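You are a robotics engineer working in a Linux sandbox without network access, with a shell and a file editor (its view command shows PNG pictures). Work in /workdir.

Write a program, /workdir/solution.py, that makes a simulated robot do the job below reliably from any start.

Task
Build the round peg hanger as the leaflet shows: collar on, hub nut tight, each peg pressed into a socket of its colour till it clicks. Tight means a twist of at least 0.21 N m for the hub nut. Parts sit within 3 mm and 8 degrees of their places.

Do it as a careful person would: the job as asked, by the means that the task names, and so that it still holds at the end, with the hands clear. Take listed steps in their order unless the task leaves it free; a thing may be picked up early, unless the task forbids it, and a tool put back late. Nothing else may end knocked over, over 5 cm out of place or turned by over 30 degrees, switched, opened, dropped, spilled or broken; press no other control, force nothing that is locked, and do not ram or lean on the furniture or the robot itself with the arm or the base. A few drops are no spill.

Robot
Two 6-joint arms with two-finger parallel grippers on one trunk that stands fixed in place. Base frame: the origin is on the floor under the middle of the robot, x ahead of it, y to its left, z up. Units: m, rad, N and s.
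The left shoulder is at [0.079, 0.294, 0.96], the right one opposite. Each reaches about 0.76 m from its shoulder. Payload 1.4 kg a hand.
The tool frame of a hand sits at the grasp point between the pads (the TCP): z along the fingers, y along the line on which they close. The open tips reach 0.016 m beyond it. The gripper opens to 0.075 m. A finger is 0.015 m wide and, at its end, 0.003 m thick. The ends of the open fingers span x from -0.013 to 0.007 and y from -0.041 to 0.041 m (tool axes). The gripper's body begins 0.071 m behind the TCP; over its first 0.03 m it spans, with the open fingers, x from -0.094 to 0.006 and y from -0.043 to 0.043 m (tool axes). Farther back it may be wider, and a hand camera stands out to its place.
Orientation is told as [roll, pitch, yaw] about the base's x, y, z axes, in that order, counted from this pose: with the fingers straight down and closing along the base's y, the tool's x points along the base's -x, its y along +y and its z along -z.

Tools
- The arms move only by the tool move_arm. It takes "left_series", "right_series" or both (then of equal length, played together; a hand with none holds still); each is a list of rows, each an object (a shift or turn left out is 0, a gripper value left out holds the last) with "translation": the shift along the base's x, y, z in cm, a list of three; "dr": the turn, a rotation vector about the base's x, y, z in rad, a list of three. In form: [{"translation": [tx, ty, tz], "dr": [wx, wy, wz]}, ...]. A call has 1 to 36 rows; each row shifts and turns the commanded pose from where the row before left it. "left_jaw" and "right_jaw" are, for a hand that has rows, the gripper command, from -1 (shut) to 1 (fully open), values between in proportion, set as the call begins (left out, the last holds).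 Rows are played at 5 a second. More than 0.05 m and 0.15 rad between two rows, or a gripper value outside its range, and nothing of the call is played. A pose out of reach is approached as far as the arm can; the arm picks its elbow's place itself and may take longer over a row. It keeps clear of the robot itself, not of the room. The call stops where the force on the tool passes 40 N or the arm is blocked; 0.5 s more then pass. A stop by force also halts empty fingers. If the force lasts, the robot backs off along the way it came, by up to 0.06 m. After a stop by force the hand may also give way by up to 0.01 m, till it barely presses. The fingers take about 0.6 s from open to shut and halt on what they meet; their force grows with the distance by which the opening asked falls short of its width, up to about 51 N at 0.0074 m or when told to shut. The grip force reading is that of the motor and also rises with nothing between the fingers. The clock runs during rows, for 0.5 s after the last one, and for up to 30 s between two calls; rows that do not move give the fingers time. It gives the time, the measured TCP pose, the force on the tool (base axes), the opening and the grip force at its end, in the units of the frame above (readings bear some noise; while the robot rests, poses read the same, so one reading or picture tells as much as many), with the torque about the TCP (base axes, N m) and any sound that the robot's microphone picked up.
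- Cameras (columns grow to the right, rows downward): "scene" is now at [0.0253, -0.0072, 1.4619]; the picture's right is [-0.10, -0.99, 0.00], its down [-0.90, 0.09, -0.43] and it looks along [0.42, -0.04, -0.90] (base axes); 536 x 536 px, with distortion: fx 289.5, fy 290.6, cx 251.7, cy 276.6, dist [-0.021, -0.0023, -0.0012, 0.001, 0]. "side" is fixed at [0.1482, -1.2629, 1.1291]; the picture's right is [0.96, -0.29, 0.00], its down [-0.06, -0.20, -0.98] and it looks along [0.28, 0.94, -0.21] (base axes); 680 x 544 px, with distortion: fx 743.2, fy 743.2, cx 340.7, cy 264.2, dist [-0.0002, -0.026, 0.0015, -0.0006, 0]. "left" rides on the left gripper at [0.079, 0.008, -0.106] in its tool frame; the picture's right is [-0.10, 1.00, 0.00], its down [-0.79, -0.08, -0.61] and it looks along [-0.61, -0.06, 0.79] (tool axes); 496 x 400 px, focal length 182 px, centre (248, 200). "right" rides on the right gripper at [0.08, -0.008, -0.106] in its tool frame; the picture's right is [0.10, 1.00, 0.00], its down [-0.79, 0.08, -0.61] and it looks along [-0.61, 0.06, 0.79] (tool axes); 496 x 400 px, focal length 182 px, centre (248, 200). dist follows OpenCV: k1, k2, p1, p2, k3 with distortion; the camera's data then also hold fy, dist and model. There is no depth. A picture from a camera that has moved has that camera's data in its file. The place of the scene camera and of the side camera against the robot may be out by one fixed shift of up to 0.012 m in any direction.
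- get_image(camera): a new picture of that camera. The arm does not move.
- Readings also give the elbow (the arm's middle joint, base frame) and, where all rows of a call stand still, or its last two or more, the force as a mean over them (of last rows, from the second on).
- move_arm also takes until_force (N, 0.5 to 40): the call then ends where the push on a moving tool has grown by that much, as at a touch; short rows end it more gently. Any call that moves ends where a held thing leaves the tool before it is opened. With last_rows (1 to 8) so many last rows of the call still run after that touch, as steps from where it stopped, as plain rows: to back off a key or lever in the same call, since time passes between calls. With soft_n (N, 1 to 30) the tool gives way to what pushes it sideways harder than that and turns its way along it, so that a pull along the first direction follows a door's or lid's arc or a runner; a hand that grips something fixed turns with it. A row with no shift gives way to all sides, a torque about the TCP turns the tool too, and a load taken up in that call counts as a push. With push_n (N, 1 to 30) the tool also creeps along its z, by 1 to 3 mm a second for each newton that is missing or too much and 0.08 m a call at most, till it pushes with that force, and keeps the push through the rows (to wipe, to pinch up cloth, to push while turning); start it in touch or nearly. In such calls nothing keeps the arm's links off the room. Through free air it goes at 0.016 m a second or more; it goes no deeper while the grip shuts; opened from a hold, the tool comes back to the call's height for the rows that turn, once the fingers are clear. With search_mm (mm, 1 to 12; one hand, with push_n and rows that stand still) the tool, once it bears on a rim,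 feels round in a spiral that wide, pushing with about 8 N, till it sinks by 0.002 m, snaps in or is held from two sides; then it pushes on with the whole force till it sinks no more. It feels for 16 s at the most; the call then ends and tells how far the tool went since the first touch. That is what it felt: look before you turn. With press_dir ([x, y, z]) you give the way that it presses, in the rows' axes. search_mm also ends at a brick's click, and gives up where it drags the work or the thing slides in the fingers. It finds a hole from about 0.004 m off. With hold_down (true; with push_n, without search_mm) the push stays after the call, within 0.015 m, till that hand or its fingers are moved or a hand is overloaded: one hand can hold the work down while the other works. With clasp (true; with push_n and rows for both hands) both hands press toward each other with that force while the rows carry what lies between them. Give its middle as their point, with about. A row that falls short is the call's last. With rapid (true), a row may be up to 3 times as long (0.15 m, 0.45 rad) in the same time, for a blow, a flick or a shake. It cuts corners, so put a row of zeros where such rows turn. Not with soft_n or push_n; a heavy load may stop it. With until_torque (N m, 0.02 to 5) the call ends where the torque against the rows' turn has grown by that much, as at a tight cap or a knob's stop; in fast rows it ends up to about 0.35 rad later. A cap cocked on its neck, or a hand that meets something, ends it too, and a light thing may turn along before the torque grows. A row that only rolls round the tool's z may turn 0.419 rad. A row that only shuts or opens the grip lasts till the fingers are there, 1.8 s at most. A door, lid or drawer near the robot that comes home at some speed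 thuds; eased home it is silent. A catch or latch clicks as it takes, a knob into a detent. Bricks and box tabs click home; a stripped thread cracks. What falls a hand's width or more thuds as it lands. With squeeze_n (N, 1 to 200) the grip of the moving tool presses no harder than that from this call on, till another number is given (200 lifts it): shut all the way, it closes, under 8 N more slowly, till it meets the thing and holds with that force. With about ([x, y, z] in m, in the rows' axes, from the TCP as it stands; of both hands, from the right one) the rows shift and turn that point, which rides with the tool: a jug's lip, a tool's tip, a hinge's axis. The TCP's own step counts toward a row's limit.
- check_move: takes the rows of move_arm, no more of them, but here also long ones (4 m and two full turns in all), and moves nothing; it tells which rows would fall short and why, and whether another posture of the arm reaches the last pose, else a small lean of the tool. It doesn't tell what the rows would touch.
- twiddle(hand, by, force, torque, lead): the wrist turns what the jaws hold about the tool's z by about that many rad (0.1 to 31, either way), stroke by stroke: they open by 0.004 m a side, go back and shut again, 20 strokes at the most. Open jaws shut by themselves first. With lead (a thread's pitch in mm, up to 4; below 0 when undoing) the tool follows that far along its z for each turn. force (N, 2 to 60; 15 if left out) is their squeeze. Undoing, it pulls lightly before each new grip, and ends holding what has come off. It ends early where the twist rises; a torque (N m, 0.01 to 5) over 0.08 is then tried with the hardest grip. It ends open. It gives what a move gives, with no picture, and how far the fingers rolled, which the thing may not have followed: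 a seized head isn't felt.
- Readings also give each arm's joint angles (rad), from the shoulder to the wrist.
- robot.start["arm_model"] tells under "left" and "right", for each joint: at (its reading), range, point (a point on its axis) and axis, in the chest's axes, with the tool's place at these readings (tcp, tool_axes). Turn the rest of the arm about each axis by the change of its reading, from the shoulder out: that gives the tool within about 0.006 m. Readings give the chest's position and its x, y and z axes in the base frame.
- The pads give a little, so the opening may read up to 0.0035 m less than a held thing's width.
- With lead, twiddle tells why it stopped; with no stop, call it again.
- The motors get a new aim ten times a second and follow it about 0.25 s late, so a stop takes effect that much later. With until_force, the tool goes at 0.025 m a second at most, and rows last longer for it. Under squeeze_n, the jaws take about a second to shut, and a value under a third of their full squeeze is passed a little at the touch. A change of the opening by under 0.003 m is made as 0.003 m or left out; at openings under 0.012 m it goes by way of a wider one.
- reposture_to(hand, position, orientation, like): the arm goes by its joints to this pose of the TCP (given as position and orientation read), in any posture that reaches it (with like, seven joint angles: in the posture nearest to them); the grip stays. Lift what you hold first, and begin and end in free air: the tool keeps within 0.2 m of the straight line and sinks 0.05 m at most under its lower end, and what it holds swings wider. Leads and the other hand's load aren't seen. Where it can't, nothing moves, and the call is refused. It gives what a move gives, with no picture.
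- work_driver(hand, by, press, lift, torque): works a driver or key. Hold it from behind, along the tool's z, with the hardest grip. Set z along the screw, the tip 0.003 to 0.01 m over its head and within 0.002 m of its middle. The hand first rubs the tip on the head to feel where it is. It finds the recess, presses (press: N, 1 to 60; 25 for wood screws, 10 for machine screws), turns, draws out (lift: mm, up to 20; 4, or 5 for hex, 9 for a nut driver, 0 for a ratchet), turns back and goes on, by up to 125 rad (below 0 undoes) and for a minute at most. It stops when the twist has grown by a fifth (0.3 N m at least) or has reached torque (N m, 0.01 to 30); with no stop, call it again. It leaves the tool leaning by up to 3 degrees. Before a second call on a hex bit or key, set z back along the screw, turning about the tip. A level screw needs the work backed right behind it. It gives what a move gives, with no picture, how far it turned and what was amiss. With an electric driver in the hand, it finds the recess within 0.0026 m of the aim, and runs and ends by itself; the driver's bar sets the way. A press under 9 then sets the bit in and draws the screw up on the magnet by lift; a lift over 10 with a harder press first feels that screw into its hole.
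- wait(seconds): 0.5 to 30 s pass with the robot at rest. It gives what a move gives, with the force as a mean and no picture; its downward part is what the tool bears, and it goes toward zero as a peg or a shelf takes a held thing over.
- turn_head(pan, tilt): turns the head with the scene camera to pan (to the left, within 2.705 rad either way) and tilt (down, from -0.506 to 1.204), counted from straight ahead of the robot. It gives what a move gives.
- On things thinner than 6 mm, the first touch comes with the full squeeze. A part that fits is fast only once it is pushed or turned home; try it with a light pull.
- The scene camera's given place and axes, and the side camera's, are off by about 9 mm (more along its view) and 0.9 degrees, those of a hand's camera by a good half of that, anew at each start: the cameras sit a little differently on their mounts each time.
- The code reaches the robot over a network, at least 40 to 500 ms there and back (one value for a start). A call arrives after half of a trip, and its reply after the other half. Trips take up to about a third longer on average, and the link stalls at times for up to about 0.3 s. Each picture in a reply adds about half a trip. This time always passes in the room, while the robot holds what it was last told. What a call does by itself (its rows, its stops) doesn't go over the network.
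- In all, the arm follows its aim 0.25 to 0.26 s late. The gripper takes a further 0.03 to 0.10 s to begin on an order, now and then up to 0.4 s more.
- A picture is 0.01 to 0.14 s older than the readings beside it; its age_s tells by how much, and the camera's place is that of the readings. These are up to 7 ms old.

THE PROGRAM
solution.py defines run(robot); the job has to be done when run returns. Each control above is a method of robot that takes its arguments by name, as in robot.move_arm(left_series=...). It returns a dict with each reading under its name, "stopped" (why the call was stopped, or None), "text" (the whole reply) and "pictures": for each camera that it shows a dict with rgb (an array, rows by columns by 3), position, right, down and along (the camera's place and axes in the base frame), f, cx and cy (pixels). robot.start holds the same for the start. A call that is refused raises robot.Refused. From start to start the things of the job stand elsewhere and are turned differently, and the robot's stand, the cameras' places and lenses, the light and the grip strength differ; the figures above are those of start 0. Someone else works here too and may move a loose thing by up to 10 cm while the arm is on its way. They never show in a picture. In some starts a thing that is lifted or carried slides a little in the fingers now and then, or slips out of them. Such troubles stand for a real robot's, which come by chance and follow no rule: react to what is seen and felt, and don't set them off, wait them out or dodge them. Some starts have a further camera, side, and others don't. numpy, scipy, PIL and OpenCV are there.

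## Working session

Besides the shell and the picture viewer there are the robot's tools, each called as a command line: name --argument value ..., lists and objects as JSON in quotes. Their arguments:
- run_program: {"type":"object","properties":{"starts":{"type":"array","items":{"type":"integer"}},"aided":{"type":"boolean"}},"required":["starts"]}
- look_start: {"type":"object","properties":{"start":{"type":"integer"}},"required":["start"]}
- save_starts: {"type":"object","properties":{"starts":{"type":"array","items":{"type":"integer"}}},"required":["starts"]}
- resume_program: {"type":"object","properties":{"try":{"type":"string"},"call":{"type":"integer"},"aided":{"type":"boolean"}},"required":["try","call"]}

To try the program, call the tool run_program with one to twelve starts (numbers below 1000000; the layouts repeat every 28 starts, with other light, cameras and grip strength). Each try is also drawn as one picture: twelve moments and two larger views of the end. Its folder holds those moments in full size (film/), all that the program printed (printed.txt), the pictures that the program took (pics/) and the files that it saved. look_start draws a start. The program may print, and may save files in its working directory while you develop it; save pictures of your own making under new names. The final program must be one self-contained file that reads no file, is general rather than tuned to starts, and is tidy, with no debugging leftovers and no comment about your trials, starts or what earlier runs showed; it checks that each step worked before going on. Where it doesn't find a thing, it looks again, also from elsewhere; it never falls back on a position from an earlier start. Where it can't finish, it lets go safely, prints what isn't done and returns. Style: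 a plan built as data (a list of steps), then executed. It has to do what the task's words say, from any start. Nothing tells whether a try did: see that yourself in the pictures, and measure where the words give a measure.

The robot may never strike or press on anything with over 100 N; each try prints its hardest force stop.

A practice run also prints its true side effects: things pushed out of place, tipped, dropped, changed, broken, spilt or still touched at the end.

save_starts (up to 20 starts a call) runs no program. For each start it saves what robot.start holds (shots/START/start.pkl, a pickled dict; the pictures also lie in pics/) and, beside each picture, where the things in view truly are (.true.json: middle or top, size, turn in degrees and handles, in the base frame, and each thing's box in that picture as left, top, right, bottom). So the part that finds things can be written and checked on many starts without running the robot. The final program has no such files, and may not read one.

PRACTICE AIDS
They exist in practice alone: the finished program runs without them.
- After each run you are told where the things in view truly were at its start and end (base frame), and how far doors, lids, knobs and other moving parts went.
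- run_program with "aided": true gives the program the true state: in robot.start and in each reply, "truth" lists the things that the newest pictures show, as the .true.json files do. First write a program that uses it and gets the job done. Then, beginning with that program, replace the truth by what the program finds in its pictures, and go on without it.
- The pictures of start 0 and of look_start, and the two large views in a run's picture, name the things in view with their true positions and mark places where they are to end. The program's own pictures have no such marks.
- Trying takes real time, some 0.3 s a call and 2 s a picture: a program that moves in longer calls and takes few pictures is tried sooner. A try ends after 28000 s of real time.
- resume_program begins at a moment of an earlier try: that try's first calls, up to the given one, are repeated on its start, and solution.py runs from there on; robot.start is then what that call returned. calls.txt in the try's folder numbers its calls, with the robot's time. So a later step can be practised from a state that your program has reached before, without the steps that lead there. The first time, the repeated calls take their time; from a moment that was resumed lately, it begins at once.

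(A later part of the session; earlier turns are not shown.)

```bash
cd /workdir && cat src/7_job.py src/8_job.py src/9_run.py
```

```text
# ---------------------------------------------------------------- getting about and seeing

SAFE_Z = 0.115
FAIR_FIT = 0.3


class Station:
    """The robot at the work: moves its arms about and keeps the model of the work true to its pictures."""

    def __init__(self, robot):
        self.robot, self.work = robot, Work()
        self.arms = [Arm(robot, hand) for hand in SIDE]
        self.active, self.aimed_at, self.sights, self.seen_from_head = None, None, [], None

    def held(self, arm):
        return next((part for part in self.work.parts if part.on is arm), None)

    def raised(self, arm, T):
        """Tool poses lifted till the hand and what it holds pass over everything on the bench."""
        part = self.held(arm)
        points = np.vstack([hand_points(arm.opening)] + ([apply(part.pose, part.shape.balls)] if part else []))
        lowest = apply(T, points)[..., 2].min(-1) - BALL
        return up(np.maximum(self.work.bench[2, 3] + SAFE_Z - lowest, 0)) @ T

    def fly(self, arm, T, opening=None):
        """Up, across and down to a tool pose, with the other arm out of the way."""
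        if self.active is not arm:
            self.park()
        self.active = arm
        if not arm.in_step:
            self.rise(arm)
        A, B = self.raised(arm, arm.tool()), self.raised(arm, T)
        path = [arm.line(arm.tool(), A, 0.04), self.raised(arm, arm.line(A, B, 0.04, straight=False)), arm.line(B, T, 0.03)]
        arm.glide(arm.motors(np.vstack(path))[0], opening)

    def rise(self, arm):
        arm.travel([self.raised(arm, arm.tool())], step=0.02)
        if not arm.in_step:
            arm.jump(arm.tool())

    def rest_pose(self, arm):
        return shift(arm_base(arm.hand)) @ rz(0.85 * SIDE[arm.hand]) @ shift([0.28, 0, 0.02]) @ DOWN

    def park(self):
        if self.active:
            self.fly(self.active, self.rest_pose(self.active))
        self.active = None

    def glance(self, arm, part=None):
        """Takes a picture from a hand and lays the model over it."""
        view = arm.view()
        for searches in range(3):
            sight = Sight(self.work, view, arm.mount @ inv(arm.tool()) @ self.work.bench, [part] if part else [], arm)
            sight.balance()
            if searches or not arm.checked:
                sight.seek_camera()
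                sight.balance()
            if searches > 1:
                sight.seek_wheel(0.12)
            sight.fit(WIDE_REACHES)
            jump = sight.tool()[:3, 3] - arm.tool()[:3, 3]
            note('look', searches, sight.found.astype(int), sight.sought.astype(int), 'jump', jump * 1000, 'wheel', untwist(sight.poses[1])[[0, 1, 5]] * 1000, *([untwist(inv(part.pose) @ sight.poses[2]) * 1000] if part else []))  # DEV
            keep(sight)  # DEV
            if sight.sound() and norm(jump) < (0.03 if arm.checked else 0.06):
                return sight
        raise Trouble('the %s camera does not make out the work' % arm.hand)

    def look(self, arm, part=None):
        """Corrects by a picture where a hand and the wheel are."""
        sight = self.glance(arm, part)
        arm.correct(sight.tool())
        self.work.wheel = sight.poses[1]
        return sight

    def look_at_held(self, arm, part):
        """Corrects, too, how the hand holds its part."""
        sight = self.look(arm, part)
        if sight.support(2) < 0.55:
            other = Sight(self.work, sight.view, sight.poses[0], [part], arm)
            other.seek_slide()
            other.fit(CLOSE_REACHES)
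            note('slide', sight.support(2), other.support(2), untwist(inv(part.pose) @ other.poses[2]) * 1000)  # DEV
            sight = other if other.support(2) > sight.support(2) + 0.15 else sight
        if sight.support(2) > FAIR_FIT:
            part.pose = sight.poses[2]

    def look_from_above(self):
        """A picture from the head with the arms out of the way; it tells where the wheel is."""
        self.park()
        for searches in range(2):
            view = View(self.robot.get_image(camera='scene')['pictures']['scene'])
            sight = Sight(self.work, view, self.seen_from_head)
            sight.balance()
            if searches:
                sight.seek_wheel(0.13)
            sight.fit((3, 2, 2, 2), wheel=0.005)
            note('head', sight.found.astype(int), sight.sought.astype(int), 'wheel', untwist(sight.poses[1])[[0, 1, 5]] * 1000)  # DEV
            keep(sight)  # DEV
            if sight.support(1) > 0.35:
                self.work.wheel = sight.poses[1]
                return sight
        raise Trouble('the wheel is not in sight')

    def look_toward(self, spot, distance, arms):
        """Looks at a spot of the bench from the pose that best shows it between the fingers."""
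        yaw, tilt = grid(circle(24), np.radians(np.arange(-50, 51, 10))).T
        room, choices = Room(self.work), []
        for arm in arms:
            poses = self.raised(arm, self.work.bench @ shift(spot) @ hold_at(0, yaw, tilt, distance * inv(arm.mount)[:3, 2]))
            cost = room.cost(arm, poses, FULL_OPENING, rise=0) + 0.5 * tilt ** 2 + 0.1 * arm.motors(poses)[0][:, 5] ** 2
            choices.append((cost.min() + 0.5 * (arm is not self.active), arm, poses[cost.argmin()]))
        cost, arm, self.aimed_at = min(choices, key=lambda choice: choice[0])
        if cost == np.inf:
            raise Trouble('no hand can look there')
        self.fly(arm, self.aimed_at, FULL_OPENING)
        if not arm.checked:
            arm.find_mount()
        return self.look(arm)

    def survey(self):
        """Finds the work from the head, then checks each hand against it."""
        self.work = Work()
        for arm in self.arms:
            arm.jump(self.rest_pose(arm))
        for pan, tilt in ((0, 1.05), (-0.35, 0.95), (0.35, 0.95), (0, 0.75)):
            self.robot.turn_head(pan=pan, tilt=tilt)
            view = View(self.robot.get_image(camera='scene')['pictures']['scene'])
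            sight = self.work.find_bench(view)
            keep(sight)  # DEV
            if min(sight.support(0), sight.support(1)) > 0.35:
                break
        else:
            raise Trouble('the wheel and its mat are not in sight')
        seen = view.told @ sight.poses[0]
        self.work.bench = shift(seen[:3, 3]) @ rz(np.arctan2(seen[1, 0], seen[0, 0]))
        self.work.wheel, self.seen_from_head = sight.poses[1], sight.poses[0]
        self.work.read_racks(sight)
        note('bench', untwist(self.work.bench) * 1000, ''.join(p.kind[0] for p in self.work.parts))  # DEV
        self.sights = [sight] + [self.look_toward([0, 0.2 * SIDE[arm.hand], 0], 0.2, [arm]) for arm in self.arms[::-1]]

    def find(self, part):
        """Finds a loose part: by the latest pictures, else by new ones from the head and from all over the bench."""
        tried = []
        for area in [None, 'all'] + list(grid([-0.08, 0.08], [0, 0.2, -0.2, 0.38, -0.38], [0])):
            if area is not None:
                self.sights = [self.look_from_above() if isinstance(area, str) else self.look_toward(area, 0.2, self.arms)]
            fresh = [spot for spot in likely_spots(self.sights, part.kind) if all(norm(spot - old) > 0.02 for old in tried)]
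            for spot in fresh[:2]:
                tried.append(spot)
                sight = self.look_toward(spot, 0.12, self.arms)
                for near in [seen for seen in likely_spots([sight], part.kind)[:2] if norm(seen - spot) > 0.015] + [spot]:
                    pose, fit = sight.make_out(part.shape, [at_rest(part.shape, R, near) for R in part.shape.found_in], 0.02)
                    note('find', part.kind, near[:2] * 1000, 'fit %.2f' % fit, apply(pose, part.shape.middle) * 1000, 'axis', pose[:3, 2] * 100)  # DEV
                    if fit > FAIR_FIT:
                        return part.put('bench', pose)
        raise Trouble('the %s part is nowhere to be seen' % part.kind)


# ---------------------------------------------------------------- the job

Place = namedtuple('Place', 'on pose sunk seat')
Way = namedtuple('Way', 'cost arm part spin hold place')
PRESSES = (12.0, 18.0, 24.0, 30.0)
LIGHT_PRESS = 4.0
FREE_SPOTS = grid([-0.1, 0, 0.1], [-0.17, 0.17], [0])
# The twist that the wrist reads while the nut runs free, and how much more is asked of it.
IDLE_TWIST, TIGHT_TWIST, SLIP_TWIST = 0.10, 0.38, 0.28


class Job(Station):
    def __init__(self, robot):
        super().__init__(robot)
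        self.least_press = 0

    # -------- choosing

    def seats(self, kind):
        taken = [part.seat for part in self.work.parts]
        return [Place('wheel', pose, True, i) for i, (name, pose) in enumerate(SEATS) if name == kind and i not in taken]

    def ways(self, parts, places):
        """For each part (rows) and each place (columns), the easiest way to bring it there."""
        shape, ways = parts[0].shape, {}
        for arm in self.arms:
            held = self.held(arm)
            holds, awkward = (inv(held.pose)[None], 0) if held else holds_of(shape)
            taking = [(np.zeros((1, 1)), np.eye(4)[None, None]) if part is held else
                      Room(self.work, part).best_spins(arm, shape, [self.work.where(part)], holds)
                      for part in parts if part is held or not isinstance(part.on, Arm)]
            usable = np.flatnonzero(np.min([cost[0] for cost, _ in taking] + [np.full(len(holds), np.inf)], axis=0) < np.inf)
            if not len(usable):
                continue
            room = Room(self.work, parts[0] if len(parts) == 1 else None)
            force = PRESSES[-2] if isinstance(shape, Peg) and places[0].on == 'wheel' else 0
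            putting, turns = room.best_spins(arm, shape, [self.work.frame(p.on) @ p.pose for p in places], holds[usable], force)
            for (i, part), (j, place) in itertools.product(enumerate(parts), enumerate(places)):
                cost, spins = taking[i]
                total = (cost[0] + awkward)[usable] + putting[j] + 0.3 * (arm is not self.active)
                k = total.argmin()
                way = Way(total[k], arm, part, spins[0, usable[k]], holds[usable[k]], place._replace(pose=place.pose @ turns[j, k]))
                ways[i, j] = min(way, ways.get((i, j), way), key=lambda way: way.cost)
        nowhere = Way(np.inf, None, None, None, None, None)
        return [[ways.get((i, j), nowhere) for j in range(len(places))] for i in range(len(parts))]

    def detour(self, part, seats):
        """The easiest way to a place where a part can be taken anew, so that it then gets to a seat."""
        room, shape = Room(self.work, part), part.shape
        spots = sorted(FREE_SPOTS, key=lambda spot: -room.gaps(apply(self.work.bench, disc(0.03, 0.01, 0.03, *spot[:2])))[0].min())
        places = [Place('bench', at_rest(shape, R, spot), False, None) for spot in spots[:3] for R in shape.laid_in]
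        if isinstance(shape, Peg):
            standing = [other.pose[:3, 3] for other in self.work.parts if other.on == 'bench']
            places += [Place('bench', hole, True, None) for hole in RACK_HOLES if all(norm(hole[:3, 3] - p) > 0.02 for p in standing)]
        there = sorted((way for way in self.ways([part], places)[0] if way.cost < np.inf), key=lambda way: way.cost)
        was, best = (part.on, part.pose, part.sunk), Way(np.inf, None, None, None, None, None)
        for way in there:
            if way.cost < best.cost:
                part.put(*way.place)
                onward = min(other.cost for other in self.ways([part], seats)[0])
                best = min(best, way._replace(cost=way.cost + onward + 2), key=lambda way: way.cost)
        part.put(*was)
        return best

    def choose(self, kind):
        """The next part of a kind and its way. Loose parts come first, and far seats before near ones."""
        parts, seats = [part for part in self.work.parts if part.kind == kind and part.seat is None], self.seats(kind)
        parts = [part for part in parts if not part.sunk][:1] or parts
        ways = self.ways(parts, seats)
        pairs = zip(*linear_sum_assignment([[min(way.cost, 99) for way in row] for row in ways]))
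        i, j = max(pairs, key=lambda pair: seats[pair[1]].pose[0, 3] + 0.03 * (ways[pair[0]][pair[1]].arm is self.active))
        way = ways[i][j]
        if way.cost > 7:
            way = min(way, self.detour(parts[i], seats if len(parts) == 1 else [seats[j]]), key=lambda way: way.cost)
        if way.cost == np.inf:
            raise Trouble('no hand can bring the %s part to its seat' % kind)
        note('way', kind, way.arm.hand, 'cost %.1f' % way.cost, way.part.pose[:3, 3] * 1000, 'to', way.place.on, way.place.seat, 'tilt %.0f' % np.degrees(lean(way.hold @ DOWN)), 'hold', way.hold[:3, 3] * 1000)  # DEV
        return way

    # -------- handling

    def close_on(self, arm, part, hold):
        """Comes down on a part and shuts the fingers on it."""
        def goal(gap):
            T = self.work.where(part) @ hold
            toward = np.array([0, 0, 1]) - T[2, 1] * T[:3, 1]
            return shift(gap * toward / norm(toward)) @ T
        self.aimed_at = goal(0)
        self.fly(arm, self.raised(arm, goal(0.025)), part.shape.opening)
        for gap in (0.025, 0.002):
            self.sights = [self.look(arm)]
            if not part.sunk:
                pose, fit = self.sights[0].make_out(part.shape, [part.pose], 0.008)
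                note('again fit %.2f' % fit, untwist(inv(part.pose) @ pose) * 1000)  # DEV
                part.put(*(('bench', pose) if fit > FAIR_FIT else (None,)))
                if part.on is None:
                    raise Trouble('the %s part is no longer where it was' % part.kind)
            arm.travel([goal(gap)], step=0.025)
        arm.settle(goal(0), np.zeros(3), 0.0015, 0.0015, tries=3)
        arm.grip(0)
        out = untwist(inv(arm.tool()) @ goal(0))
        note('grip', 'width %.1f' % (arm.width * 1000), out * 1000)  # DEV
        if not part.shape.widths[0] < arm.width < part.shape.widths[1]:
            arm.let_go(part.shape.opening)
            part.put(None)
            raise Trouble('the fingers missed the %s part' % part.kind)
        return twist(out * [1, 0, 1, 0, 1, 0]) @ inv(hold)

    def pick(self, arm, part, spin, hold):
        part.pose = part.pose @ spin
        part.put(arm, self.close_on(arm, part, hold))
        self.glance(arm, part)  # DEV
        arm.travel([up(0.02) @ arm.tool()], step=0.01)

    def goal(self, part, place, gap):
        """The tool's pose that puts a held part this high over its place."""
        return up(gap) @ self.work.frame(place.on) @ place.pose @ inv(part.pose)

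    def line_up(self, arm, part, place, gap):
        """Brings a held part right over its place, till a picture shows it there."""
        for _ in range(5):
            self.look_at_held(arm, part)
            T, tip = self.goal(part, place, gap), apply(part.pose, part.shape.tip)
            miss = arm.miss(T, tip)
            note('miss', miss * 1000, untwist(T @ inv(arm.tool()))[3:] * 1000)  # DEV
            if norm(miss[:2]) < 0.0006 and abs(miss[2]) < 0.003:
                return
            arm.settle(T, tip, 0.0004, 0.002, tries=2)

    def push_in(self, arm, part, place):
        """Lowers a lined-up part into its place and tells how high over it the part ended, or None if it missed."""
        entry, clicks = part.shape.entry(place.pose), isinstance(part.shape, Peg) and place.on == 'wheel'
        gaps = np.r_[entry + 0.001, np.arange(entry - 0.002, 0.001, -0.004)]
        for force in PRESSES[self.least_press:] if clicks else (LIGHT_PRESS,):
            try:
                arm.press([self.goal(part, place, gap) for gap in np.r_[gaps, 0, 0, 0]], np.r_[0 * gaps, force / 2, force, force],
                          apply(part.pose, part.shape.tip))
            except Trouble as trouble:
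                if 'snap' not in arm.heard:
                    raise trouble
            note('press', force, arm.heard, arm.reply[arm.hand + '_wrist_force'], arm.miss(self.goal(part, place, 0), apply(part.pose, part.shape.tip)) * 1000)  # DEV
            if 'snap' in arm.heard:
                self.glance(arm, part)  # DEV
                self.least_press = max(PRESSES.index(force) - 1, 0)
                return 0.0
            sight, gaps = self.glance(arm, part), gaps[:0]
            seen = inv(self.work.frame(place.on) @ place.pose) @ sight.tool() @ sight.poses[2]
            *across, high = apply(seen, part.shape.tip) - part.shape.tip
            note('pressed', np.r_[across, high] * 1000)  # DEV
            if high > entry - 0.002 or norm(across) > 0.003:
                return None
        return high

    def put(self, arm, part, place):
        """Carries a held part to a place, sets it in or down and lets go."""
        self.aimed_at = self.goal(part, place, 0)
        self.fly(arm, self.raised(arm, self.aimed_at))
        self.look_at_held(arm, part)
        entry = part.shape.entry(place.pose) if place.sunk else 0
        for _ in range(4):
            arm.travel([self.goal(part, place, entry + 0.012)], step=0.025)
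            self.line_up(arm, part, place, entry + 0.004)
            high = self.push_in(arm, part, place) if place.sunk else arm.travel([self.goal(part, place, 0)], step=0.004) or 0
            if high is not None:
                break
        else:
            raise Trouble('the %s part does not go in' % part.kind)
        part.put(*place._replace(pose=up(high) @ place.pose))
        arm.let_go(part.shape.opening)
        arm.travel([up(0.03) @ arm.tool()], step=0.02)
        self.check_seat(arm, part)

    def check_seat(self, arm, part):
        sight = self.look(arm, part)
        self.sights = [sight]
        if part.seat is not None:
            high = sight.poses[2][2, 3] - SEATS[part.seat][1][2, 3]
            note('seat', part.kind, part.seat, 'high %.1f' % (high * 1000), 'support %.2f' % sight.support(2))  # DEV
            part.pose, part.done = sight.poses[2], True
        elif not part.sunk:
            part.put(None)

    # -------- the steps of the plan

    def mount(self, kind):
        """Brings one more part of a kind to its seat."""
        for _ in range(3):
            for part in self.work.parts:
                if part.on is None and part.kind == kind:
                    self.find(part)
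            _, arm, part, spin, hold, place = self.choose(kind)
            if part.on is not arm:
                self.pick(arm, part, spin, hold)
            self.put(arm, part, place)
            if part.done:
                return
        raise Trouble('the %s part does not get to its seat' % kind)

    def longest_stroke(self, nut):
        """The arm and hold that turn the nut farthest in one go, with the first and last heading of that stroke."""
        room, hub, choices = Room(self.work, nut), self.work.where(nut)[:3, 3], []
        for arm, tilt in itertools.product(self.arms, np.radians(np.arange(0, 46, 5))):
            out = hub - arm_base(arm.hand)
            headings = np.arctan2(out[1], out[0]) + spread(1.7, 0.1)
            hold = hold_at(nut.shape.grip_z, 0, tilt, nut.shape.pads[0])
            fine = room.cost(arm, shift(hub) @ rz(headings) @ hold, nut.shape.opening, PRESSES[0], rise=0) < 1.5
            runs = [list(run) for ok, run in itertools.groupby(range(len(fine)), fine.__getitem__) if ok]
            choices += [(len(run) - 30 * abs(tilt - nut.shape.easy_tilt) + (arm is self.active), arm, hold, headings[run[-1]], headings[run[0]])
                        for run in runs if len(run) > 6]
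        if not choices:
            raise Trouble('no hand can turn the nut')
        return max(choices, key=lambda choice: choice[0])[1:]

    def tighten(self):
        """Screws the nut down stroke by stroke. The hand bears down, which keeps the wheel from turning along."""
        nut = next(part for part in self.work.parts if part.kind == 'nut')
        arm, hold, first, last = self.longest_stroke(nut)
        note('strokes', arm.hand, first, last, np.degrees(lean(hold @ DOWN)))  # DEV
        axis = inv(hold)[:3, 3]

        def at(headings, sink=0.0):
            return shift(self.work.where(nut)[:3, 3]) @ up(-sink * THREAD_PITCH / (2 * np.pi)) @ rz(headings) @ hold

        def sweep(start, end):
            return np.linspace(start, end, int(abs(end - start) / 0.13) + 2)[1:]
        self.aimed_at = at(first)
        self.fly(arm, self.raised(arm, at(first)), nut.shape.opening)
        self.look(arm)
        arm.travel([up(0.002) @ at(first)], step=0.025)
        heading = first
        for _ in range(60):
            sight = self.look(arm, nut)
            if sight.support(2) > FAIR_FIT:
                nut.pose = sight.poses[2]
            free = (nut.pose[2, 3] - SNUG_Z - 0.0004) / THREAD_PITCH * 2 * np.pi
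            arm.settle(at(heading), axis, 0.001, 0.0012, tries=3)
            arm.grip(0)
            note('stroke', 'z %.2f' % (nut.pose[2, 3] * 1000), 'width %.1f' % (arm.width * 1000))  # DEV
            if not nut.shape.widths[0] < arm.width < nut.shape.widths[1]:
                raise Trouble('the fingers missed the nut')
            start, twists = heading, [0.0]
            if free > 0.3:
                headings = sweep(start, max(start - free, last))
                arm.press(at(headings, start - headings), 5.0, axis)
                heading = headings[-1]
                note('free', heading, arm.twist_felt())  # DEV
            for heading in sweep(heading, last) if free <= 0.3 else ():
                arm.press([at(heading, start - heading)], 8 + 12 * np.clip(twists[-1], 0, 0.5), axis)
                twists.append(arm.twist_felt() - IDLE_TWIST)
                note('turn %.2f twist %.2f' % (heading, twists[-1]))  # DEV
                if min(twists[-2:]) > TIGHT_TWIST or min(twists[-4:]) > SLIP_TWIST:
                    self.glance(arm)  # DEV
                    arm.let_go(nut.shape.opening)
                    self.look(arm, nut)  # DEV
                    arm.travel([up(0.03) @ arm.tool()], step=0.02)
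                    self.look_from_above()
                    return
            arm.let_go(nut.shape.opening)
            arm.glide(arm.motors(at(sweep(heading, first), start - heading))[0])
            nut.pose = up((heading - start) * THREAD_PITCH / (2 * np.pi)) @ nut.pose
            heading = first
        raise Trouble('the nut does not get tight')

    def recover(self):
        """Gets the working hand clear after a trouble, and notes what it has lost."""
        arm = self.active
        if arm is None:
            return
        if self.aimed_at is not None:
            arm.failed_at.append(self.aimed_at)
        part = self.held(arm)
        if part:
            arm.grip(0)
            if arm.width < part.shape.widths[0]:
                part.put(None)
                self.sights = []
        if not self.held(arm):
            arm.let_go(max(arm.opening, Ring.opening))
        self.rise(arm)


PLAN = ([('finding the work', Job.survey, ()),
         ('collar on', Job.mount, ('collar',)),
         ('hub nut on', Job.mount, ('nut',)),
         ('hub nut tight', Job.tighten, ())]
        + [('%s peg' % colour, Job.mount, (colour,)) for colour in COLOURS for name, _ in SOCKETS if name == colour]
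        + [('hands clear', Job.park, ())])
ATTEMPTS = 6


def run(robot):
    job = Job(robot)
    for number, (name, step, arguments) in enumerate(PLAN):
        note('==', name)  # DEV
        for attempt in range(ATTEMPTS):
            try:
                if attempt:
                    job.recover()
                step(job, *arguments)
                break
            except (Trouble, robot.Refused) as trouble:
                note('TROUBLE', trouble)  # DEV
                print('%s: %s' % (name, trouble))
        else:
            print('Not done: ' + ', '.join(name for name, _, _ in PLAN[number:]))
            return
    print('The hanger is built.')
```

```bash
cd /workdir && cat src/1_geometry.py src/2_shapes.py
```

```text
"""Builds the round peg hanger: collar on, hub nut tight, each peg clicked into a socket of its colour.

The head camera finds the work. A hand's camera then lays a model of the kit over its picture, which tells
where the fingers, the wheel and the part truly are before every grip and every fit.
"""
import copy
import itertools
from collections import namedtuple
from functools import partial

import cv2
import numpy as np
from numpy.linalg import inv, norm
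from scipy.optimize import linear_sum_assignment
from scipy.spatial import cKDTree
from scipy.spatial.transform import Rotation


class Trouble(Exception):
    """Something did not go as it should."""


# ---------------------------------------------------------------- poses

def shift(p):
    T = np.tile(np.eye(4), np.shape(p)[:-1] + (1, 1))
    T[..., :3, 3] = p
    return T


def up(z):
    return shift(np.multiply.outer(z, [0, 0, 1]))


def turn(axis, angle):
    i, j = (axis + 1) % 3, (axis + 2) % 3
    T = np.tile(np.eye(4), np.shape(angle) + (1, 1))
    T[..., i, i] = T[..., j, j] = np.cos(angle)
    T[..., j, i], T[..., i, j] = np.sin(angle), -np.sin(angle)
    return T


rx, ry, rz = (partial(turn, axis) for axis in range(3))


def twist(x):
    """The pose with the shift x[:3] and the rotation vector x[3:]."""
    x = np.asarray(x, float)
    T = shift(x[..., :3])
    T[..., :3, :3] = Rotation.from_rotvec(x[..., 3:]).as_matrix()
    return T


def untwist(T):
    return np.r_[T[:3, 3], Rotation.from_matrix(T[:3, :3]).as_rotvec()]


def step_between(A, B):
    """Shift and turn from pose A to pose B, in the base's axes."""
    return np.r_[B[:3, 3] - A[:3, 3], untwist(B @ inv(A))[3:]]


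def apply(T, points):
    if np.ndim(points) == 1:
        return T[..., :3, :3] @ points + T[..., :3, 3]
    return points @ T[..., :3, :3].swapaxes(-1, -2) + T[..., None, :3, 3]


def lean(T):
    """The angle between a pose's z and the vertical."""
    return np.arccos(np.clip(T[..., 2, 2], -1, 1))


def grid(*axes):
    return np.stack(np.meshgrid(*axes, indexing='ij'), -1).reshape(-1, len(axes)).astype(float)


def spread(half, step):
    return np.arange(-round(half / step), round(half / step) + 1) * step


def circle(count):
    return np.arange(count) * 2 * np.pi / count


# ---------------------------------------------------------------- the arms' kinematics

SIDE = {'left': 1.0, 'right': -1.0}
DOWN = ry(np.pi)
SHOULDER, UPPER_ARM, FOREARM, FOREARM_BEND, WRIST = 0.02, 0.264, np.hypot(0.245, 0.06), np.arctan2(0.06, 0.245), 0.074
FLANGE = DOWN @ shift([0.044, 0, 0.1663])
# For each joint: the way to it from the one before, and its axis.
LINKS = [(np.eye(4), 2), (shift([SHOULDER, 0, 0]), 1), (up(UPPER_ARM) @ ry(-FOREARM_BEND), 1),
         (up(FOREARM) @ ry(FOREARM_BEND - np.pi), 1), (up(-WRIST), 0), (np.eye(4), 2)]
LOW = np.array([-2.58, -1.536, 0.24, -1.536, -1.536, -2.059])
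HIGH = np.array([2.58, 2.059, 3.054, 1.536, 1.536, 2.059])


def arm_base(hand):
    return np.array([0.06, 0.3 * SIDE[hand], 0.96])


def joint_frames(hand, q):
    frames = [shift(arm_base(hand))]
    for (link, axis), angle in zip(LINKS, np.moveaxis(q, -1, 0)):
        frames.append(frames[-1] @ link @ turn(axis, angle))
    return frames[1:]


def forward(hand, q):
    return joint_frames(hand, q)[-1] @ FLANGE


def jacobian(hand, q, point):
    """How a point of the tool shifts, and the tool turns, with each joint: one row a joint."""
    frames = joint_frames(hand, q)
    at = apply(frames[-1] @ FLANGE, point)
    return np.stack([np.concatenate([np.cross(T[..., :3, axis], at - T[..., :3, 3]), T[..., :3, axis]], -1)
                     for T, (_, axis) in zip(frames, LINKS)], -2)


def wrist_angles(M):
    return np.arctan2(M[..., 0, 2], M[..., 2, 2]), np.arcsin(np.clip(-M[..., 1, 2], -1, 1)), np.arctan2(M[..., 1, 0], M[..., 1, 1])


def inverse(hand, T, spare=0.0):
    """Joint angles for tool poses, as near as the arm gets, and the stretch that is left over."""
    W = T @ inv(FLANGE)
    x, y, z = np.moveaxis(W[..., :3, 3] - arm_base(hand), -1, 0)
    swing = np.arctan2(y, x)
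    pitch, roll, spin = wrist_angles(rz(-swing) @ W)
    out, high = np.hypot(x, y) - SHOULDER + WRIST * np.sin(pitch), z + WRIST * np.cos(pitch)
    stretch, most = np.hypot(out, high), UPPER_ARM + FOREARM - spare
    cosine = (np.clip(stretch, 0.02, most) ** 2 - UPPER_ARM ** 2 - FOREARM ** 2) / (2 * UPPER_ARM * FOREARM)
    elbow = np.arccos(np.minimum(cosine, 1))
    lift = np.arctan2(out, high) - np.arctan2(FOREARM * np.sin(elbow), UPPER_ARM + FOREARM * cosine)
    elbow = elbow + FOREARM_BEND
    return np.stack([swing, lift, elbow, pitch + np.pi - lift - elbow, roll, spin], -1), most - stretch


def read_pose(reply, hand):
    roll, pitch, yaw = reply[hand + '_orientation']
    return shift(reply[hand + '_position']) @ rz(yaw) @ ry(pitch) @ rx(roll) @ DOWN


# ---------------------------------------------------------------- the kit and the hand, as convex solids

def disc(radius, z0, z1, x=0.0, y=0.0, sides=16):
    rim = np.tile(circle(sides), 2)
    return np.column_stack([x + radius * np.cos(rim), y + radius * np.sin(rim), np.repeat([z0, z1], sides)])


def box(x0, x1, y0, y1, z0, z1):
    return grid([x0, x1], [y0, y1], [z0, z1])


# Both the bench's frame and the wheel's lie on the mat, in the middle of their thing.
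MAT_X, MAT_Y, TABLE_Z, RACK_Z = 0.149, 0.379, -0.008, 0.012
HUB_Z, SOCKET_Z, STUD_Z, THREAD_PITCH = 0.012, 0.0155, 0.0435, 0.00125
RING_HEIGHT, STEM, THREAD_START = 0.016, 0.010, 0.035
SNUG_Z = HUB_Z + RING_HEIGHT
RACK_ROWS = (-0.075, 0.005, 0.085)
RACK_HOLES = shift(grid(RACK_ROWS, [-0.332, -0.277, -0.222, 0.222, 0.277, 0.332], [RACK_Z]))
COLOURS = ('white', 'red', 'yellow', 'blue')
SOCKETS = ([(COLOURS[1 + i % 3], shift(apply(rz(a), [0.128, 0, SOCKET_Z]))) for i, a in enumerate(circle(12))]
           + [('white', shift(apply(rz(a + np.pi / 6), [0.068, 0, SOCKET_Z]))) for a in circle(6)])
# Every place on the wheel, with the kind of part that belongs there.
SEATS = [('collar', up(HUB_Z)), ('nut', up(THREAD_START))] + SOCKETS

BENCH = ([('wood', box(-MAT_X - 0.025, MAT_X + 0.03, -MAT_Y - 0.05, MAT_Y + 0.03, TABLE_Z, TABLE_Z)),
          ('mat', box(-MAT_X, MAT_X, -MAT_Y, MAT_Y, 0, 0))]
         + [('wood', box(x - 0.0118, x + 0.0118, s * 0.2003, s * 0.3537, 0, RACK_Z)) for s in (1, -1) for x in RACK_ROWS])
RIM_PIECE = np.vstack([apply(rz(a), grid([0.1246, 0.132], [0], [0, 0.0102])) for a in circle(36)[:2]])
WHEEL = ([('teal', apply(rz(a), RIM_PIECE)) for a in circle(36)]
         + [('teal', apply(rz(a + np.pi / 6), box(0, 0.128, -0.0031, 0.0031, 0, 0.010))) for a in circle(6)]
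         + [('teal', disc(0.0177, 0, HUB_Z, sides=24))]
         + [('teal', disc(0.0089, 0, 0.0145, *T[:2, 3])) for _, T in SOCKETS]
         + [(colour, disc(0.0092, 0.0148, SOCKET_Z, *T[:2, 3])) for colour, T in SOCKETS]
         + [('hole', disc(0.0032, SOCKET_Z, SOCKET_Z, *T[:2, 3], sides=10)) for _, T in SOCKETS])
STUD = [[('teal', disc(0.004, HUB_Z, 0.026, sides=12))], [('steel', disc(0.004, SNUG_Z, STUD_Z, sides=12))]]

# For keeping clear, things are filled with balls of this radius.
BALL = 0.007
BENCH_BALLS = np.vstack([grid([x - 0.005, x + 0.005], s * np.arange(0.206, 0.35, 0.006), [RACK_Z - BALL])
                         for s in (1, -1) for x in RACK_ROWS])
WHEEL_BALLS = np.vstack([apply(rz(circle(120)), [0.128, 0, 0.004]), grid([0], [0], np.arange(0.005, STUD_Z - 0.004, 0.004))]
                        + [apply(rz(a + np.pi / 6), grid(np.arange(0.006, 0.128, 0.006), [0], [0.003])) for a in circle(6)]
                        + [disc(0.003, SOCKET_Z - BALL, 0, *T[:2, 3], sides=4) for _, T in SOCKETS])


class Peg:
    """A peg about the seat of its flange. Its stem points down z and its legs spread along y."""
    opening, widths = 0.036, (0.008, 0.026)
    pads = np.array([[-0.003, 0, 0], [0.003, 0, 0.012]])
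    tip = np.array([0, 0, -STEM])
    spins = rz(circle(2))
    easy_tilt = np.radians(18)
    core, surround = 0.004, 0.05
    faces = [0, np.pi / 2]
    # Turns in which it may be found, and in which it may be laid down.
    found_in = np.array([rz(a) @ ry(np.pi / 2) @ rz(face) for face in faces for a in circle(36)])
    laid_in = found_in[:36:3]

    def __init__(self, colour):
        size = 1.25 if colour == 'white' else 1.0
        legs = [[(s * 0.0066, 0.033), (s * 0.0098, 0.0045), (s * 0.008, 0.0045), (0, 0.036)] for s in (1, -1)]
        head = [(s * y, z) for s in (1, -1) for y, z in ((0.0036, 0.060), (0.0066, 0.0445), (0.0066, 0.033))]
        slabs = [size * np.array([[x, y, z] for x in (-0.0058, 0.0058) for y, z in side]) for side in legs + [head]]
        pieces = [disc(0.0028, -STEM, 0, sides=10), disc(0.0062, 0, 0.002, sides=12), disc(0.002, 0, 0.035 * size, sides=6)]
        self.material, self.body = colour, [(colour, points) for points in pieces + slabs]
        self.top, self.grip_z, self.middle = 0.060 * size, 0.048 * size, np.array([0, 0, 0.027 * size])
        self.balls = np.vstack([grid([0], [0], np.linspace(-0.004, self.top - 0.005, 14)),
                                grid([0], [-0.004 * size, 0.004 * size], np.linspace(0.006, 0.02, 3))])

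    def solids(self, eye, sunk):
        return self.body[1:] if sunk else self.body

    def entry(self, place):
        """How far above its place the part begins to go in."""
        return STEM


class Ring:
    """The collar or the nut, about the middle of its underside."""
    opening, widths = 0.042, (0.022, 0.033)
    pads = np.array([[0, 0, 0.007]])
    tip = np.zeros(3)
    easy_tilt = np.radians(15)
    core, surround = 0.009, 0.022
    top, grip_z, middle = RING_HEIGHT, 0.011, np.array([0, 0, RING_HEIGHT / 2])
    faces = [0]
    laid_in = np.array([np.eye(4)] + [rz(a) @ ry(np.pi / 2) for a in circle(12)])

    def __init__(self, material, radius, boss):
        self.material, self.boss = material, boss
        self.spins = rz(circle(24))
        tilts = (0.45, 0.85, np.pi / 2) + (2.6,) * (boss > 0)
        self.found_in = np.array([np.eye(4)] + [rz(a) @ ry(tilt) for a in circle(12) for tilt in tilts] + [DOWN] * (boss > 0))
        if not boss:
            self.spins = np.vstack([self.spins, self.spins @ up(RING_HEIGHT) @ DOWN])
        self.drums = [(0.009, 0, boss)] * (boss > 0) + [(radius, boss, RING_HEIGHT)]
        self.balls = disc(radius - BALL, BALL, RING_HEIGHT - BALL, sides=8)

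    def solids(self, eye, sunk):
        solids = []
        for radius, z0, z1 in self.drums[::1 if eye[2] > self.boss else -1]:
            solids.append((self.material, disc(radius, z0, z1, sides=24)))
            solids += [('face', disc(radius, z, z, sides=24)) for z, shows in ((z0, eye[2] < z0), (z1, eye[2] > z1)) if shows]
        ends = [z for z, shows in ((0, eye[2] < 0), (RING_HEIGHT, eye[2] > RING_HEIGHT)) if shows and not sunk]
        return solids + [('hole', disc(0.0043, z, z, sides=12)) for z in ends]

    def entry(self, place):
        return STUD_Z - place[2, 3]


SHAPES = {'collar': Ring('black', 0.015, 0), 'nut': Ring('orange', 0.014, 0.005), **{colour: Peg(colour) for colour in COLOURS}}

# Sections of a finger: z, front x, back x, thickness.
FINGER = np.array([[15.5, 5.5, 3.5, 0.2], [12, 7, -3.7, 1.4], [2, 7, -12.8, 3.4], [-12, 7, -22.2, 5.6],
                   [-26, 7, -30.1, 11.1], [-40, 7, -41, 17.1], [-54, 7, -55, 22.8]]) / 1000
HAND_BODY = [('unknown', box(-0.094, 0.009, -0.08, 0.08, -0.1, -0.050))]
CAMERA = np.array([0.079, 0, -0.106])
FULL_OPENING = 0.075


def finger_sections(width):
    """Triangles across each finger, from the tip back."""
    return np.array([[[[x, s * (width / 2 + y), z] for x, y in ((front, thick), (front, -0.001), (back, -0.001))]
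                      for z, front, back, thick in FINGER] for s in (1, -1)])


def finger_solids(width):
    return [('hand', np.vstack(cuts[i:i + 2])) for cuts in finger_sections(width) for i in range(len(cuts) - 1)]


def hand_points(width):
    """Points on the outside of the fingers, the gripper's body and the camera."""
    cuts = finger_sections(width)
    cuts = np.concatenate([cuts, (cuts[:, 1:] + cuts[:, :-1]) / 2], 1)
    fingers = np.concatenate([cuts, (cuts[:, :, :1] + cuts[:, :, 2:]) / 2], 2).reshape(-1, 3)
    body = np.vstack([grid([-0.094, -0.05, -0.008], spread(0.045, 0.015), [-0.056]), disc(0.043, -0.1, -0.16, -0.054, sides=8)])
    boom = grid([0.025, 0.04, 0.055], [0], [-0.1])
    camera = CAMERA + grid([-0.016, 0.016], [-0.02, 0.02], [-0.02, 0.013])
    return np.vstack([fingers, body, boom, camera])
```

```bash
cd /workdir && cat src/3_vision.py
```

```text
# ---------------------------------------------------------------- pictures

# The look of each material against the mat: red-green, yellow-blue and brightness.
MATERIALS = {'unknown': (0, 0, 0), 'mat': (0, 0, 0), 'wood': (.11, .18, .04), 'teal': (-.27, -.05, 0), 'red': (.38, .20, -.03),
             'yellow': (.06, .28, .08), 'blue': (-.11, -.27, -.03), 'white': (0, .01, .12), 'hole': (0, 0, -.14),
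             'steel': (0, 0, .06), 'face': (0, 0, .06), 'orange': (.28, .28, .04), 'black': (0, 0, -.22), 'hand': (0, 0, -.16)}
CODE = {name: i for i, name in enumerate(MATERIALS)}
LOOK = np.array(list(MATERIALS.values()))
VARIABLE = [CODE[name] for name in ('white', 'steel', 'face', 'hand')]
NEAR = 0.012


def ramp(x, x0, x1):
    return np.clip((x - x0) / (x1 - x0), 0, 1)


class View:
    """An undistorted picture with its pinhole data and the look of each pixel."""

    def __init__(self, picture):
        rgb = np.ascontiguousarray(picture['rgb'])
        self.f = float(picture['f'])
        self.centre = np.array([picture['cx'], picture['cy']]) - 0.5
        if 'dist' in picture:
            old, new = (np.array([[self.f, 0, self.centre[0]], [0, fy, self.centre[1]], [0, 0, 1]]) for fy in (picture['fy'], self.f))
            rgb = cv2.undistort(rgb, old, np.array(picture['dist'], float), None, new)
        self.rgb = cv2.GaussianBlur(rgb.astype(np.float32), (0, 0), 0.6)
        self.h, self.w = rgb.shape[:2]
        axes = Rotation.from_matrix(np.array([picture['right'], picture['down'], picture['along']]).T)
        self.told = twist(np.r_[picture['position'], axes.as_rotvec()])
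        self.balance(np.zeros((self.h, self.w), bool))

    def balance(self, mat):
        """Takes the colour of the pixels that show the mat as neutral."""
        pixels = self.rgb[mat]
        pixels = pixels[pixels.max(1) < 245]
        grey = np.full(3, 120.0)
        if len(pixels) > 200:
            total = pixels.sum(1, keepdims=True) + 1
            grey = np.median(pixels / total, axis=0) * np.median(total)
        r, g, b = np.moveaxis((self.rgb + 4) / (grey + 4).astype(np.float32), -1, 0)
        total = r + g + b
        self.look = np.dstack([(r - g) / (total + 0.15), (r + g - 2 * b) / (2 * total + 0.3), 0.2 * np.log(total / 3)])

    def window(self, P, radius):
        """The part of the picture around a point in the camera's frame."""
        half = min(int(radius * self.f / max(P[2], NEAR)), self.h // 2)
        u, v = np.clip(np.round(self.pixels(P)) - half, 0, [self.w - 2 * half, self.h - 2 * half]).astype(int)
        window = copy.copy(self)
        window.rgb, window.look = (image[v:v + 2 * half, u:u + 2 * half] for image in (self.rgb, self.look))
        window.centre, window.h, window.w = self.centre - [u, v], 2 * half, 2 * half
        return window

    def pixels(self, P):
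        return P[..., :2] / P[..., 2:] * self.f + self.centre

    def rays(self, uv):
        return np.concatenate([(uv - self.centre) / self.f, np.ones(uv.shape[:-1] + (1,))], -1)

    def on_plane(self, uv, T):
        """The points (camera frame) where the pixels' rays meet the xy plane of T."""
        rays = self.rays(uv)
        return rays * (T[:3, 3] @ T[:3, 2] / (rays @ T[:3, 2]))[..., None]


def sample(image, uv):
    uv = uv.astype(np.float32)
    return cv2.remap(image, uv[..., 0], uv[..., 1], cv2.INTER_LINEAR)


def likeness(look, material):
    """How much pixels look like a material, from 0 to 1."""
    red, yellow, bright = np.moveaxis(look, -1, 0)
    strength = np.hypot(red, yellow)
    if material == 'black':
        return ramp(bright, -0.10, -0.17) * ramp(strength, 0.16, 0.10)
    if material == 'white':
        return ramp(bright, 0.03, 0.07) * ramp(strength, 0.10, 0.06)
    weak, strong, width = {'wood': (0.04, 0.2, 0.25), 'teal': (0.04, 0.12, 0.5), 'blue': (0.06, 0.14, 0.4), 'red': (0.08, 0.2, 0.22),
                           'yellow': (0.1, 0.2, 0.2), 'orange': (0.2, 0.3, 0.22)}[material]
    off = np.angle((red + 1j * yellow) / complex(*MATERIALS[material][:2]))
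    return (ramp(strength, weak, strong) * np.exp(-0.5 * (off / width) ** 2)).astype(np.float32)


def outline(view, P):
    """Corners (camera frame) and pixels of a convex solid's silhouette."""
    ahead = P[:, 2] > NEAR
    if not ahead.all():
        if not ahead.any():
            return None
        a, b = P[ahead][:, None], P[~ahead][None]
        P = np.vstack([P[ahead], (a + (b - a) * (NEAR - a[..., 2:]) / (b[..., 2:] - a[..., 2:])).reshape(-1, 3)])
    uv = view.pixels(P)
    if (uv.max(0) < -40).any() or (uv.min(0) > [view.w + 40, view.h + 40]).any():
        return None
    hull = cv2.convexHull(uv.astype(np.float32), returnPoints=False)[:, 0]
    return (P[hull], uv[hull]) if len(hull) > 2 else None


class Painting:
    """The model as a camera should see it. Things are (solids, pose in the camera frame, poses that move it), back to front."""

    def __init__(self, view, things):
        self.view, self.things = view, things
        self.solid = np.zeros((2 * view.h, 2 * view.w), np.int32)
        material, owner, self.corners = [0], [-1], [None]
        for k, (solids, T, _) in enumerate(things):
            for name, points in solids:
                shape = outline(view, apply(T, points))
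                if shape is not None:
                    cv2.fillConvexPoly(self.solid, np.round((shape[1] * 2 + 0.5) * 8).astype(np.int32), len(owner), shift=3)
                    material.append(CODE[name]), owner.append(k), self.corners.append(shape[0])
        self.material, self.owner = np.array(material), np.array(owner)

    def materials(self):
        return self.material[self.solid[::2, ::2]]

    def moved_by(self, block):
        """The pixels of the things that a pose moves."""
        return np.array([block in thing[2] for thing in self.things] + [False])[self.owner][self.solid[::2, ::2]]

    def edges(self, spacing):
        """Visible points on the outlines: place, normal in the picture, inner and outer material, and thing."""
        view, material = self.view, self.material
        chosen = [i for i, k in enumerate(self.owner) if i and self.things[k][2]]
        if not chosen:
            return np.zeros((0, 3)), np.zeros((0, 2)), *np.zeros((3, 0), int)
        A = np.vstack([self.corners[i] for i in chosen])
        B = np.vstack([np.roll(self.corners[i], -1, 0) for i in chosen])
        index = np.concatenate([np.full(len(self.corners[i]), i) for i in chosen])
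        a, along = view.pixels(A), view.pixels(B) - view.pixels(A)
        length = norm(along, axis=1) + 1e-9
        ends = np.cumsum(length)
        at = np.arange(spacing / 2, ends[-1], spacing)
        e = np.searchsorted(ends, at)
        t = (1 - (ends[e] - at) / length[e])[:, None]
        uv = a[e] + along[e] * t
        P = view.rays(uv) / ((1 - t) / A[e, 2:] + t / B[e, 2:])
        n = along[e][:, ::-1] * [1, -1] / length[e, None]
        keep = ((uv > 4) & (uv < [view.w - 5, view.h - 5])).all(1)
        P, uv, n, index = P[keep], uv[keep], n[keep], index[e][keep]
        within, inner, outer, beyond = (self.solid[tuple(np.round((uv + d * n) * 2 + 0.5).astype(int).T[::-1])]
                                        for d in (-1.8, -0.8, 1.0, 2.2))
        own, other = material[index], material[outer]
        keep = ((inner == index) & (outer < index) & (other != own) & (material[beyond] == other) & (material[within] == own)
                & (own > 0) & ((other > 0) | (own != CODE['wood'])))
        return P[keep], n[keep], own[keep], other[keep], self.owner[index][keep]


def edge_strength(step, inner, outer):
    """How well steps in look (one row an edge) agree with the materials on the two sides."""
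    expected = LOOK[inner] - LOOK[outer]
    size = norm(expected, axis=1, keepdims=True) + 1e-6
    score = np.einsum('ntc,nc->nt', step, expected / size) / np.maximum(size, 0.1)
    anything = (inner != CODE['hole']) & (np.isin(outer, [0, CODE['face']]) | np.isin(inner, VARIABLE))
    score[anything] = norm(step[anything], axis=2) / 0.12
    return score


def find_edges(view, uv, n, inner, outer, reach):
    """The offset of the picture's edge along each normal, and how clear that edge is (0 to 1)."""
    t = spread(reach + 3, 0.5)
    look = sample(view.look, uv[:, None] + n[:, None] * t[:, None])
    score, t = edge_strength(look[:, :-6] - look[:, 6:], inner, outer), t[3:-3]
    near = np.tanh(1.5 * score) * np.exp(-0.5 * (t / (1.3 * reach)) ** 2) + 0.05 * np.minimum(score, 3)
    best, rows = np.argmax(np.where(np.abs(t) <= reach, near, -9), 1), np.arange(len(uv))
    fine = spread(2.5, 0.5)
    rgb = sample(view.rgb, uv[:, None] + n[:, None] * (t[best, None] + fine)[..., None])
    slope = np.einsum('ntc,nc->nt', rgb[:, :-2] - rgb[:, 2:], rgb[:, 1] - rgb[:, -2])
    peak = 1 + np.argmax(slope[:, 1:-1], 1)
    before, top, after = (slope[rows, peak + k] for k in (-1, 0, 1))
    between = np.clip(0.5 * (after - before) / np.maximum(2 * top - before - after, 1e-6), -1, 1)
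    return t[best] + fine[peak + 1] + 0.5 * between, ramp(score[rows, best], 0.15, 0.6)


def edge_jacobian(view, P, n, T):
    """How the edges' offsets change when the thing at T (camera frame) moves by a twist in its own frame."""
    g = np.column_stack([n, -(n * P[:, :2]).sum(1) / P[:, 2]]) * view.f / P[:, 2:] @ T[:3, :3]
    return np.hstack([g, np.cross(apply(inv(T), P), g)])


def fit_poses(view, scene, poses, sigmas, reaches, priors=None):
    """Fits several poses to the picture at once. Gives them, and how many of each one's edges were found and sought.

    scene(poses) gives the things to paint, and for each pose the frame that it sets.
    """
    priors = poses if priors is None else priors
    stiff = np.diag(np.concatenate(sigmas) ** -2.0)
    found = sought = np.zeros(len(poses))
    for reach in reaches:
        things, frames = scene(poses)
        P, n, inner, outer, owner = Painting(view, things).edges(2.5)
        if len(P) < 8:
            break
        offset, clear = find_edges(view, view.pixels(P), n, inner, outer, reach)
        moved = np.array([[b in thing[2] for b in range(len(poses))] for thing in things])[owner]
        J = np.hstack([edge_jacobian(view, P, n, T) * moved[:, b, None] for b, T in enumerate(frames)])
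        off = np.concatenate([untwist(inv(prior) @ T) for prior, T in zip(priors, poses)])
        x = np.zeros(len(off))
        for scale in np.geomspace(reach, max(0.2 * reach, 0.5), 8):
            weight = clear / (1 + ((offset - J @ x) / scale) ** 2) ** 2
            x = np.linalg.solve(J.T @ (J * weight[:, None]) + stiff, J.T @ (weight * offset) - stiff @ off)
        poses = [T @ twist(step) for T, step in zip(poses, x.reshape(-1, 6))]
        block = np.array([max(thing[2], default=0) for thing in things])[owner]
        found = np.bincount(block, (clear > 0.3) & (np.abs(offset - J @ x) < 0.9), len(poses))
        sought = np.bincount(block, minlength=len(poses))
    return poses, found, sought


def match_colours(view, things, block, floor, frame, stages):
    """The move, within a frame, that best lays the colours of what a pose moves over those of the picture.

    Each stage is a list of twists to try after the best one so far.
    """
    painting = Painting(view, things)
    materials, chosen = painting.materials(), painting.moved_by(block)
    colours = ('teal', 'red', 'yellow', 'blue', 'wood')
    model = np.dstack([likeness(LOOK, name)[materials] for name in colours])
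    around = (cv2.dilate(chosen.astype(np.uint8), np.ones((9, 9))) > 0) & (materials > 0) & (materials != CODE['hand'])
    move = np.eye(4)
    if around.sum() < 50:
        return move
    model = cv2.GaussianBlur((model - model[around].mean(0)).astype(np.float32) * around[..., None], (0, 0), 1.5)
    seen = cv2.GaussianBlur(np.dstack([likeness(view.look, name) * (materials != CODE['hand']) for name in colours]), (0, 0), 1.5)
    seen[[0, -1]] = seen[:, [0, -1]] = 0
    v, u = np.nonzero(around)
    pick = np.random.default_rng(0).permutation(len(u))[:1500]
    points = apply(inv(frame), view.on_plane(np.column_stack([u, v])[pick], floor))
    weight = model[v[pick], u[pick]]
    for stage in stages:
        tries, scores = move @ twist(stage), []
        for some in np.array_split(tries, 1 + len(tries) // 300):
            x = np.clip(np.round(view.pixels(apply(frame @ some, points))), 0, [view.w - 1, view.h - 1]).astype(int)
            scores.append(np.einsum('gpc,pc->g', seen[x[..., 1], x[..., 0]], weight))
        move = tries[np.argmax(np.concatenate(scores))]
    return move


def match_outline(view, things, block, frame, twists):
    """The move, within a frame, that lays the outline of what a pose moves on the clearest edges, and how clear they are."""
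    P, n, inner, outer, owner = Painting(view, things).edges(2.0)
    own = np.array([block in thing[2] for thing in things])[owner]
    if own.sum() < 8:
        return np.eye(4), 0
    moves = twist(twists)
    uv = view.pixels(apply(frame @ moves, apply(inv(frame), P[own])))
    step = sample(view.look, uv - 1.2 * n[own]) - sample(view.look, uv + 1.2 * n[own])
    clear = np.tanh(edge_strength(step.swapaxes(0, 1), inner[own], outer[own])).mean(0)
    return moves[np.argmax(clear)], clear.max()


def planar(shift_range, shift_step, turns):
    return grid(spread(shift_range, shift_step), spread(shift_range, shift_step), [0], [0], [0], turns)
```

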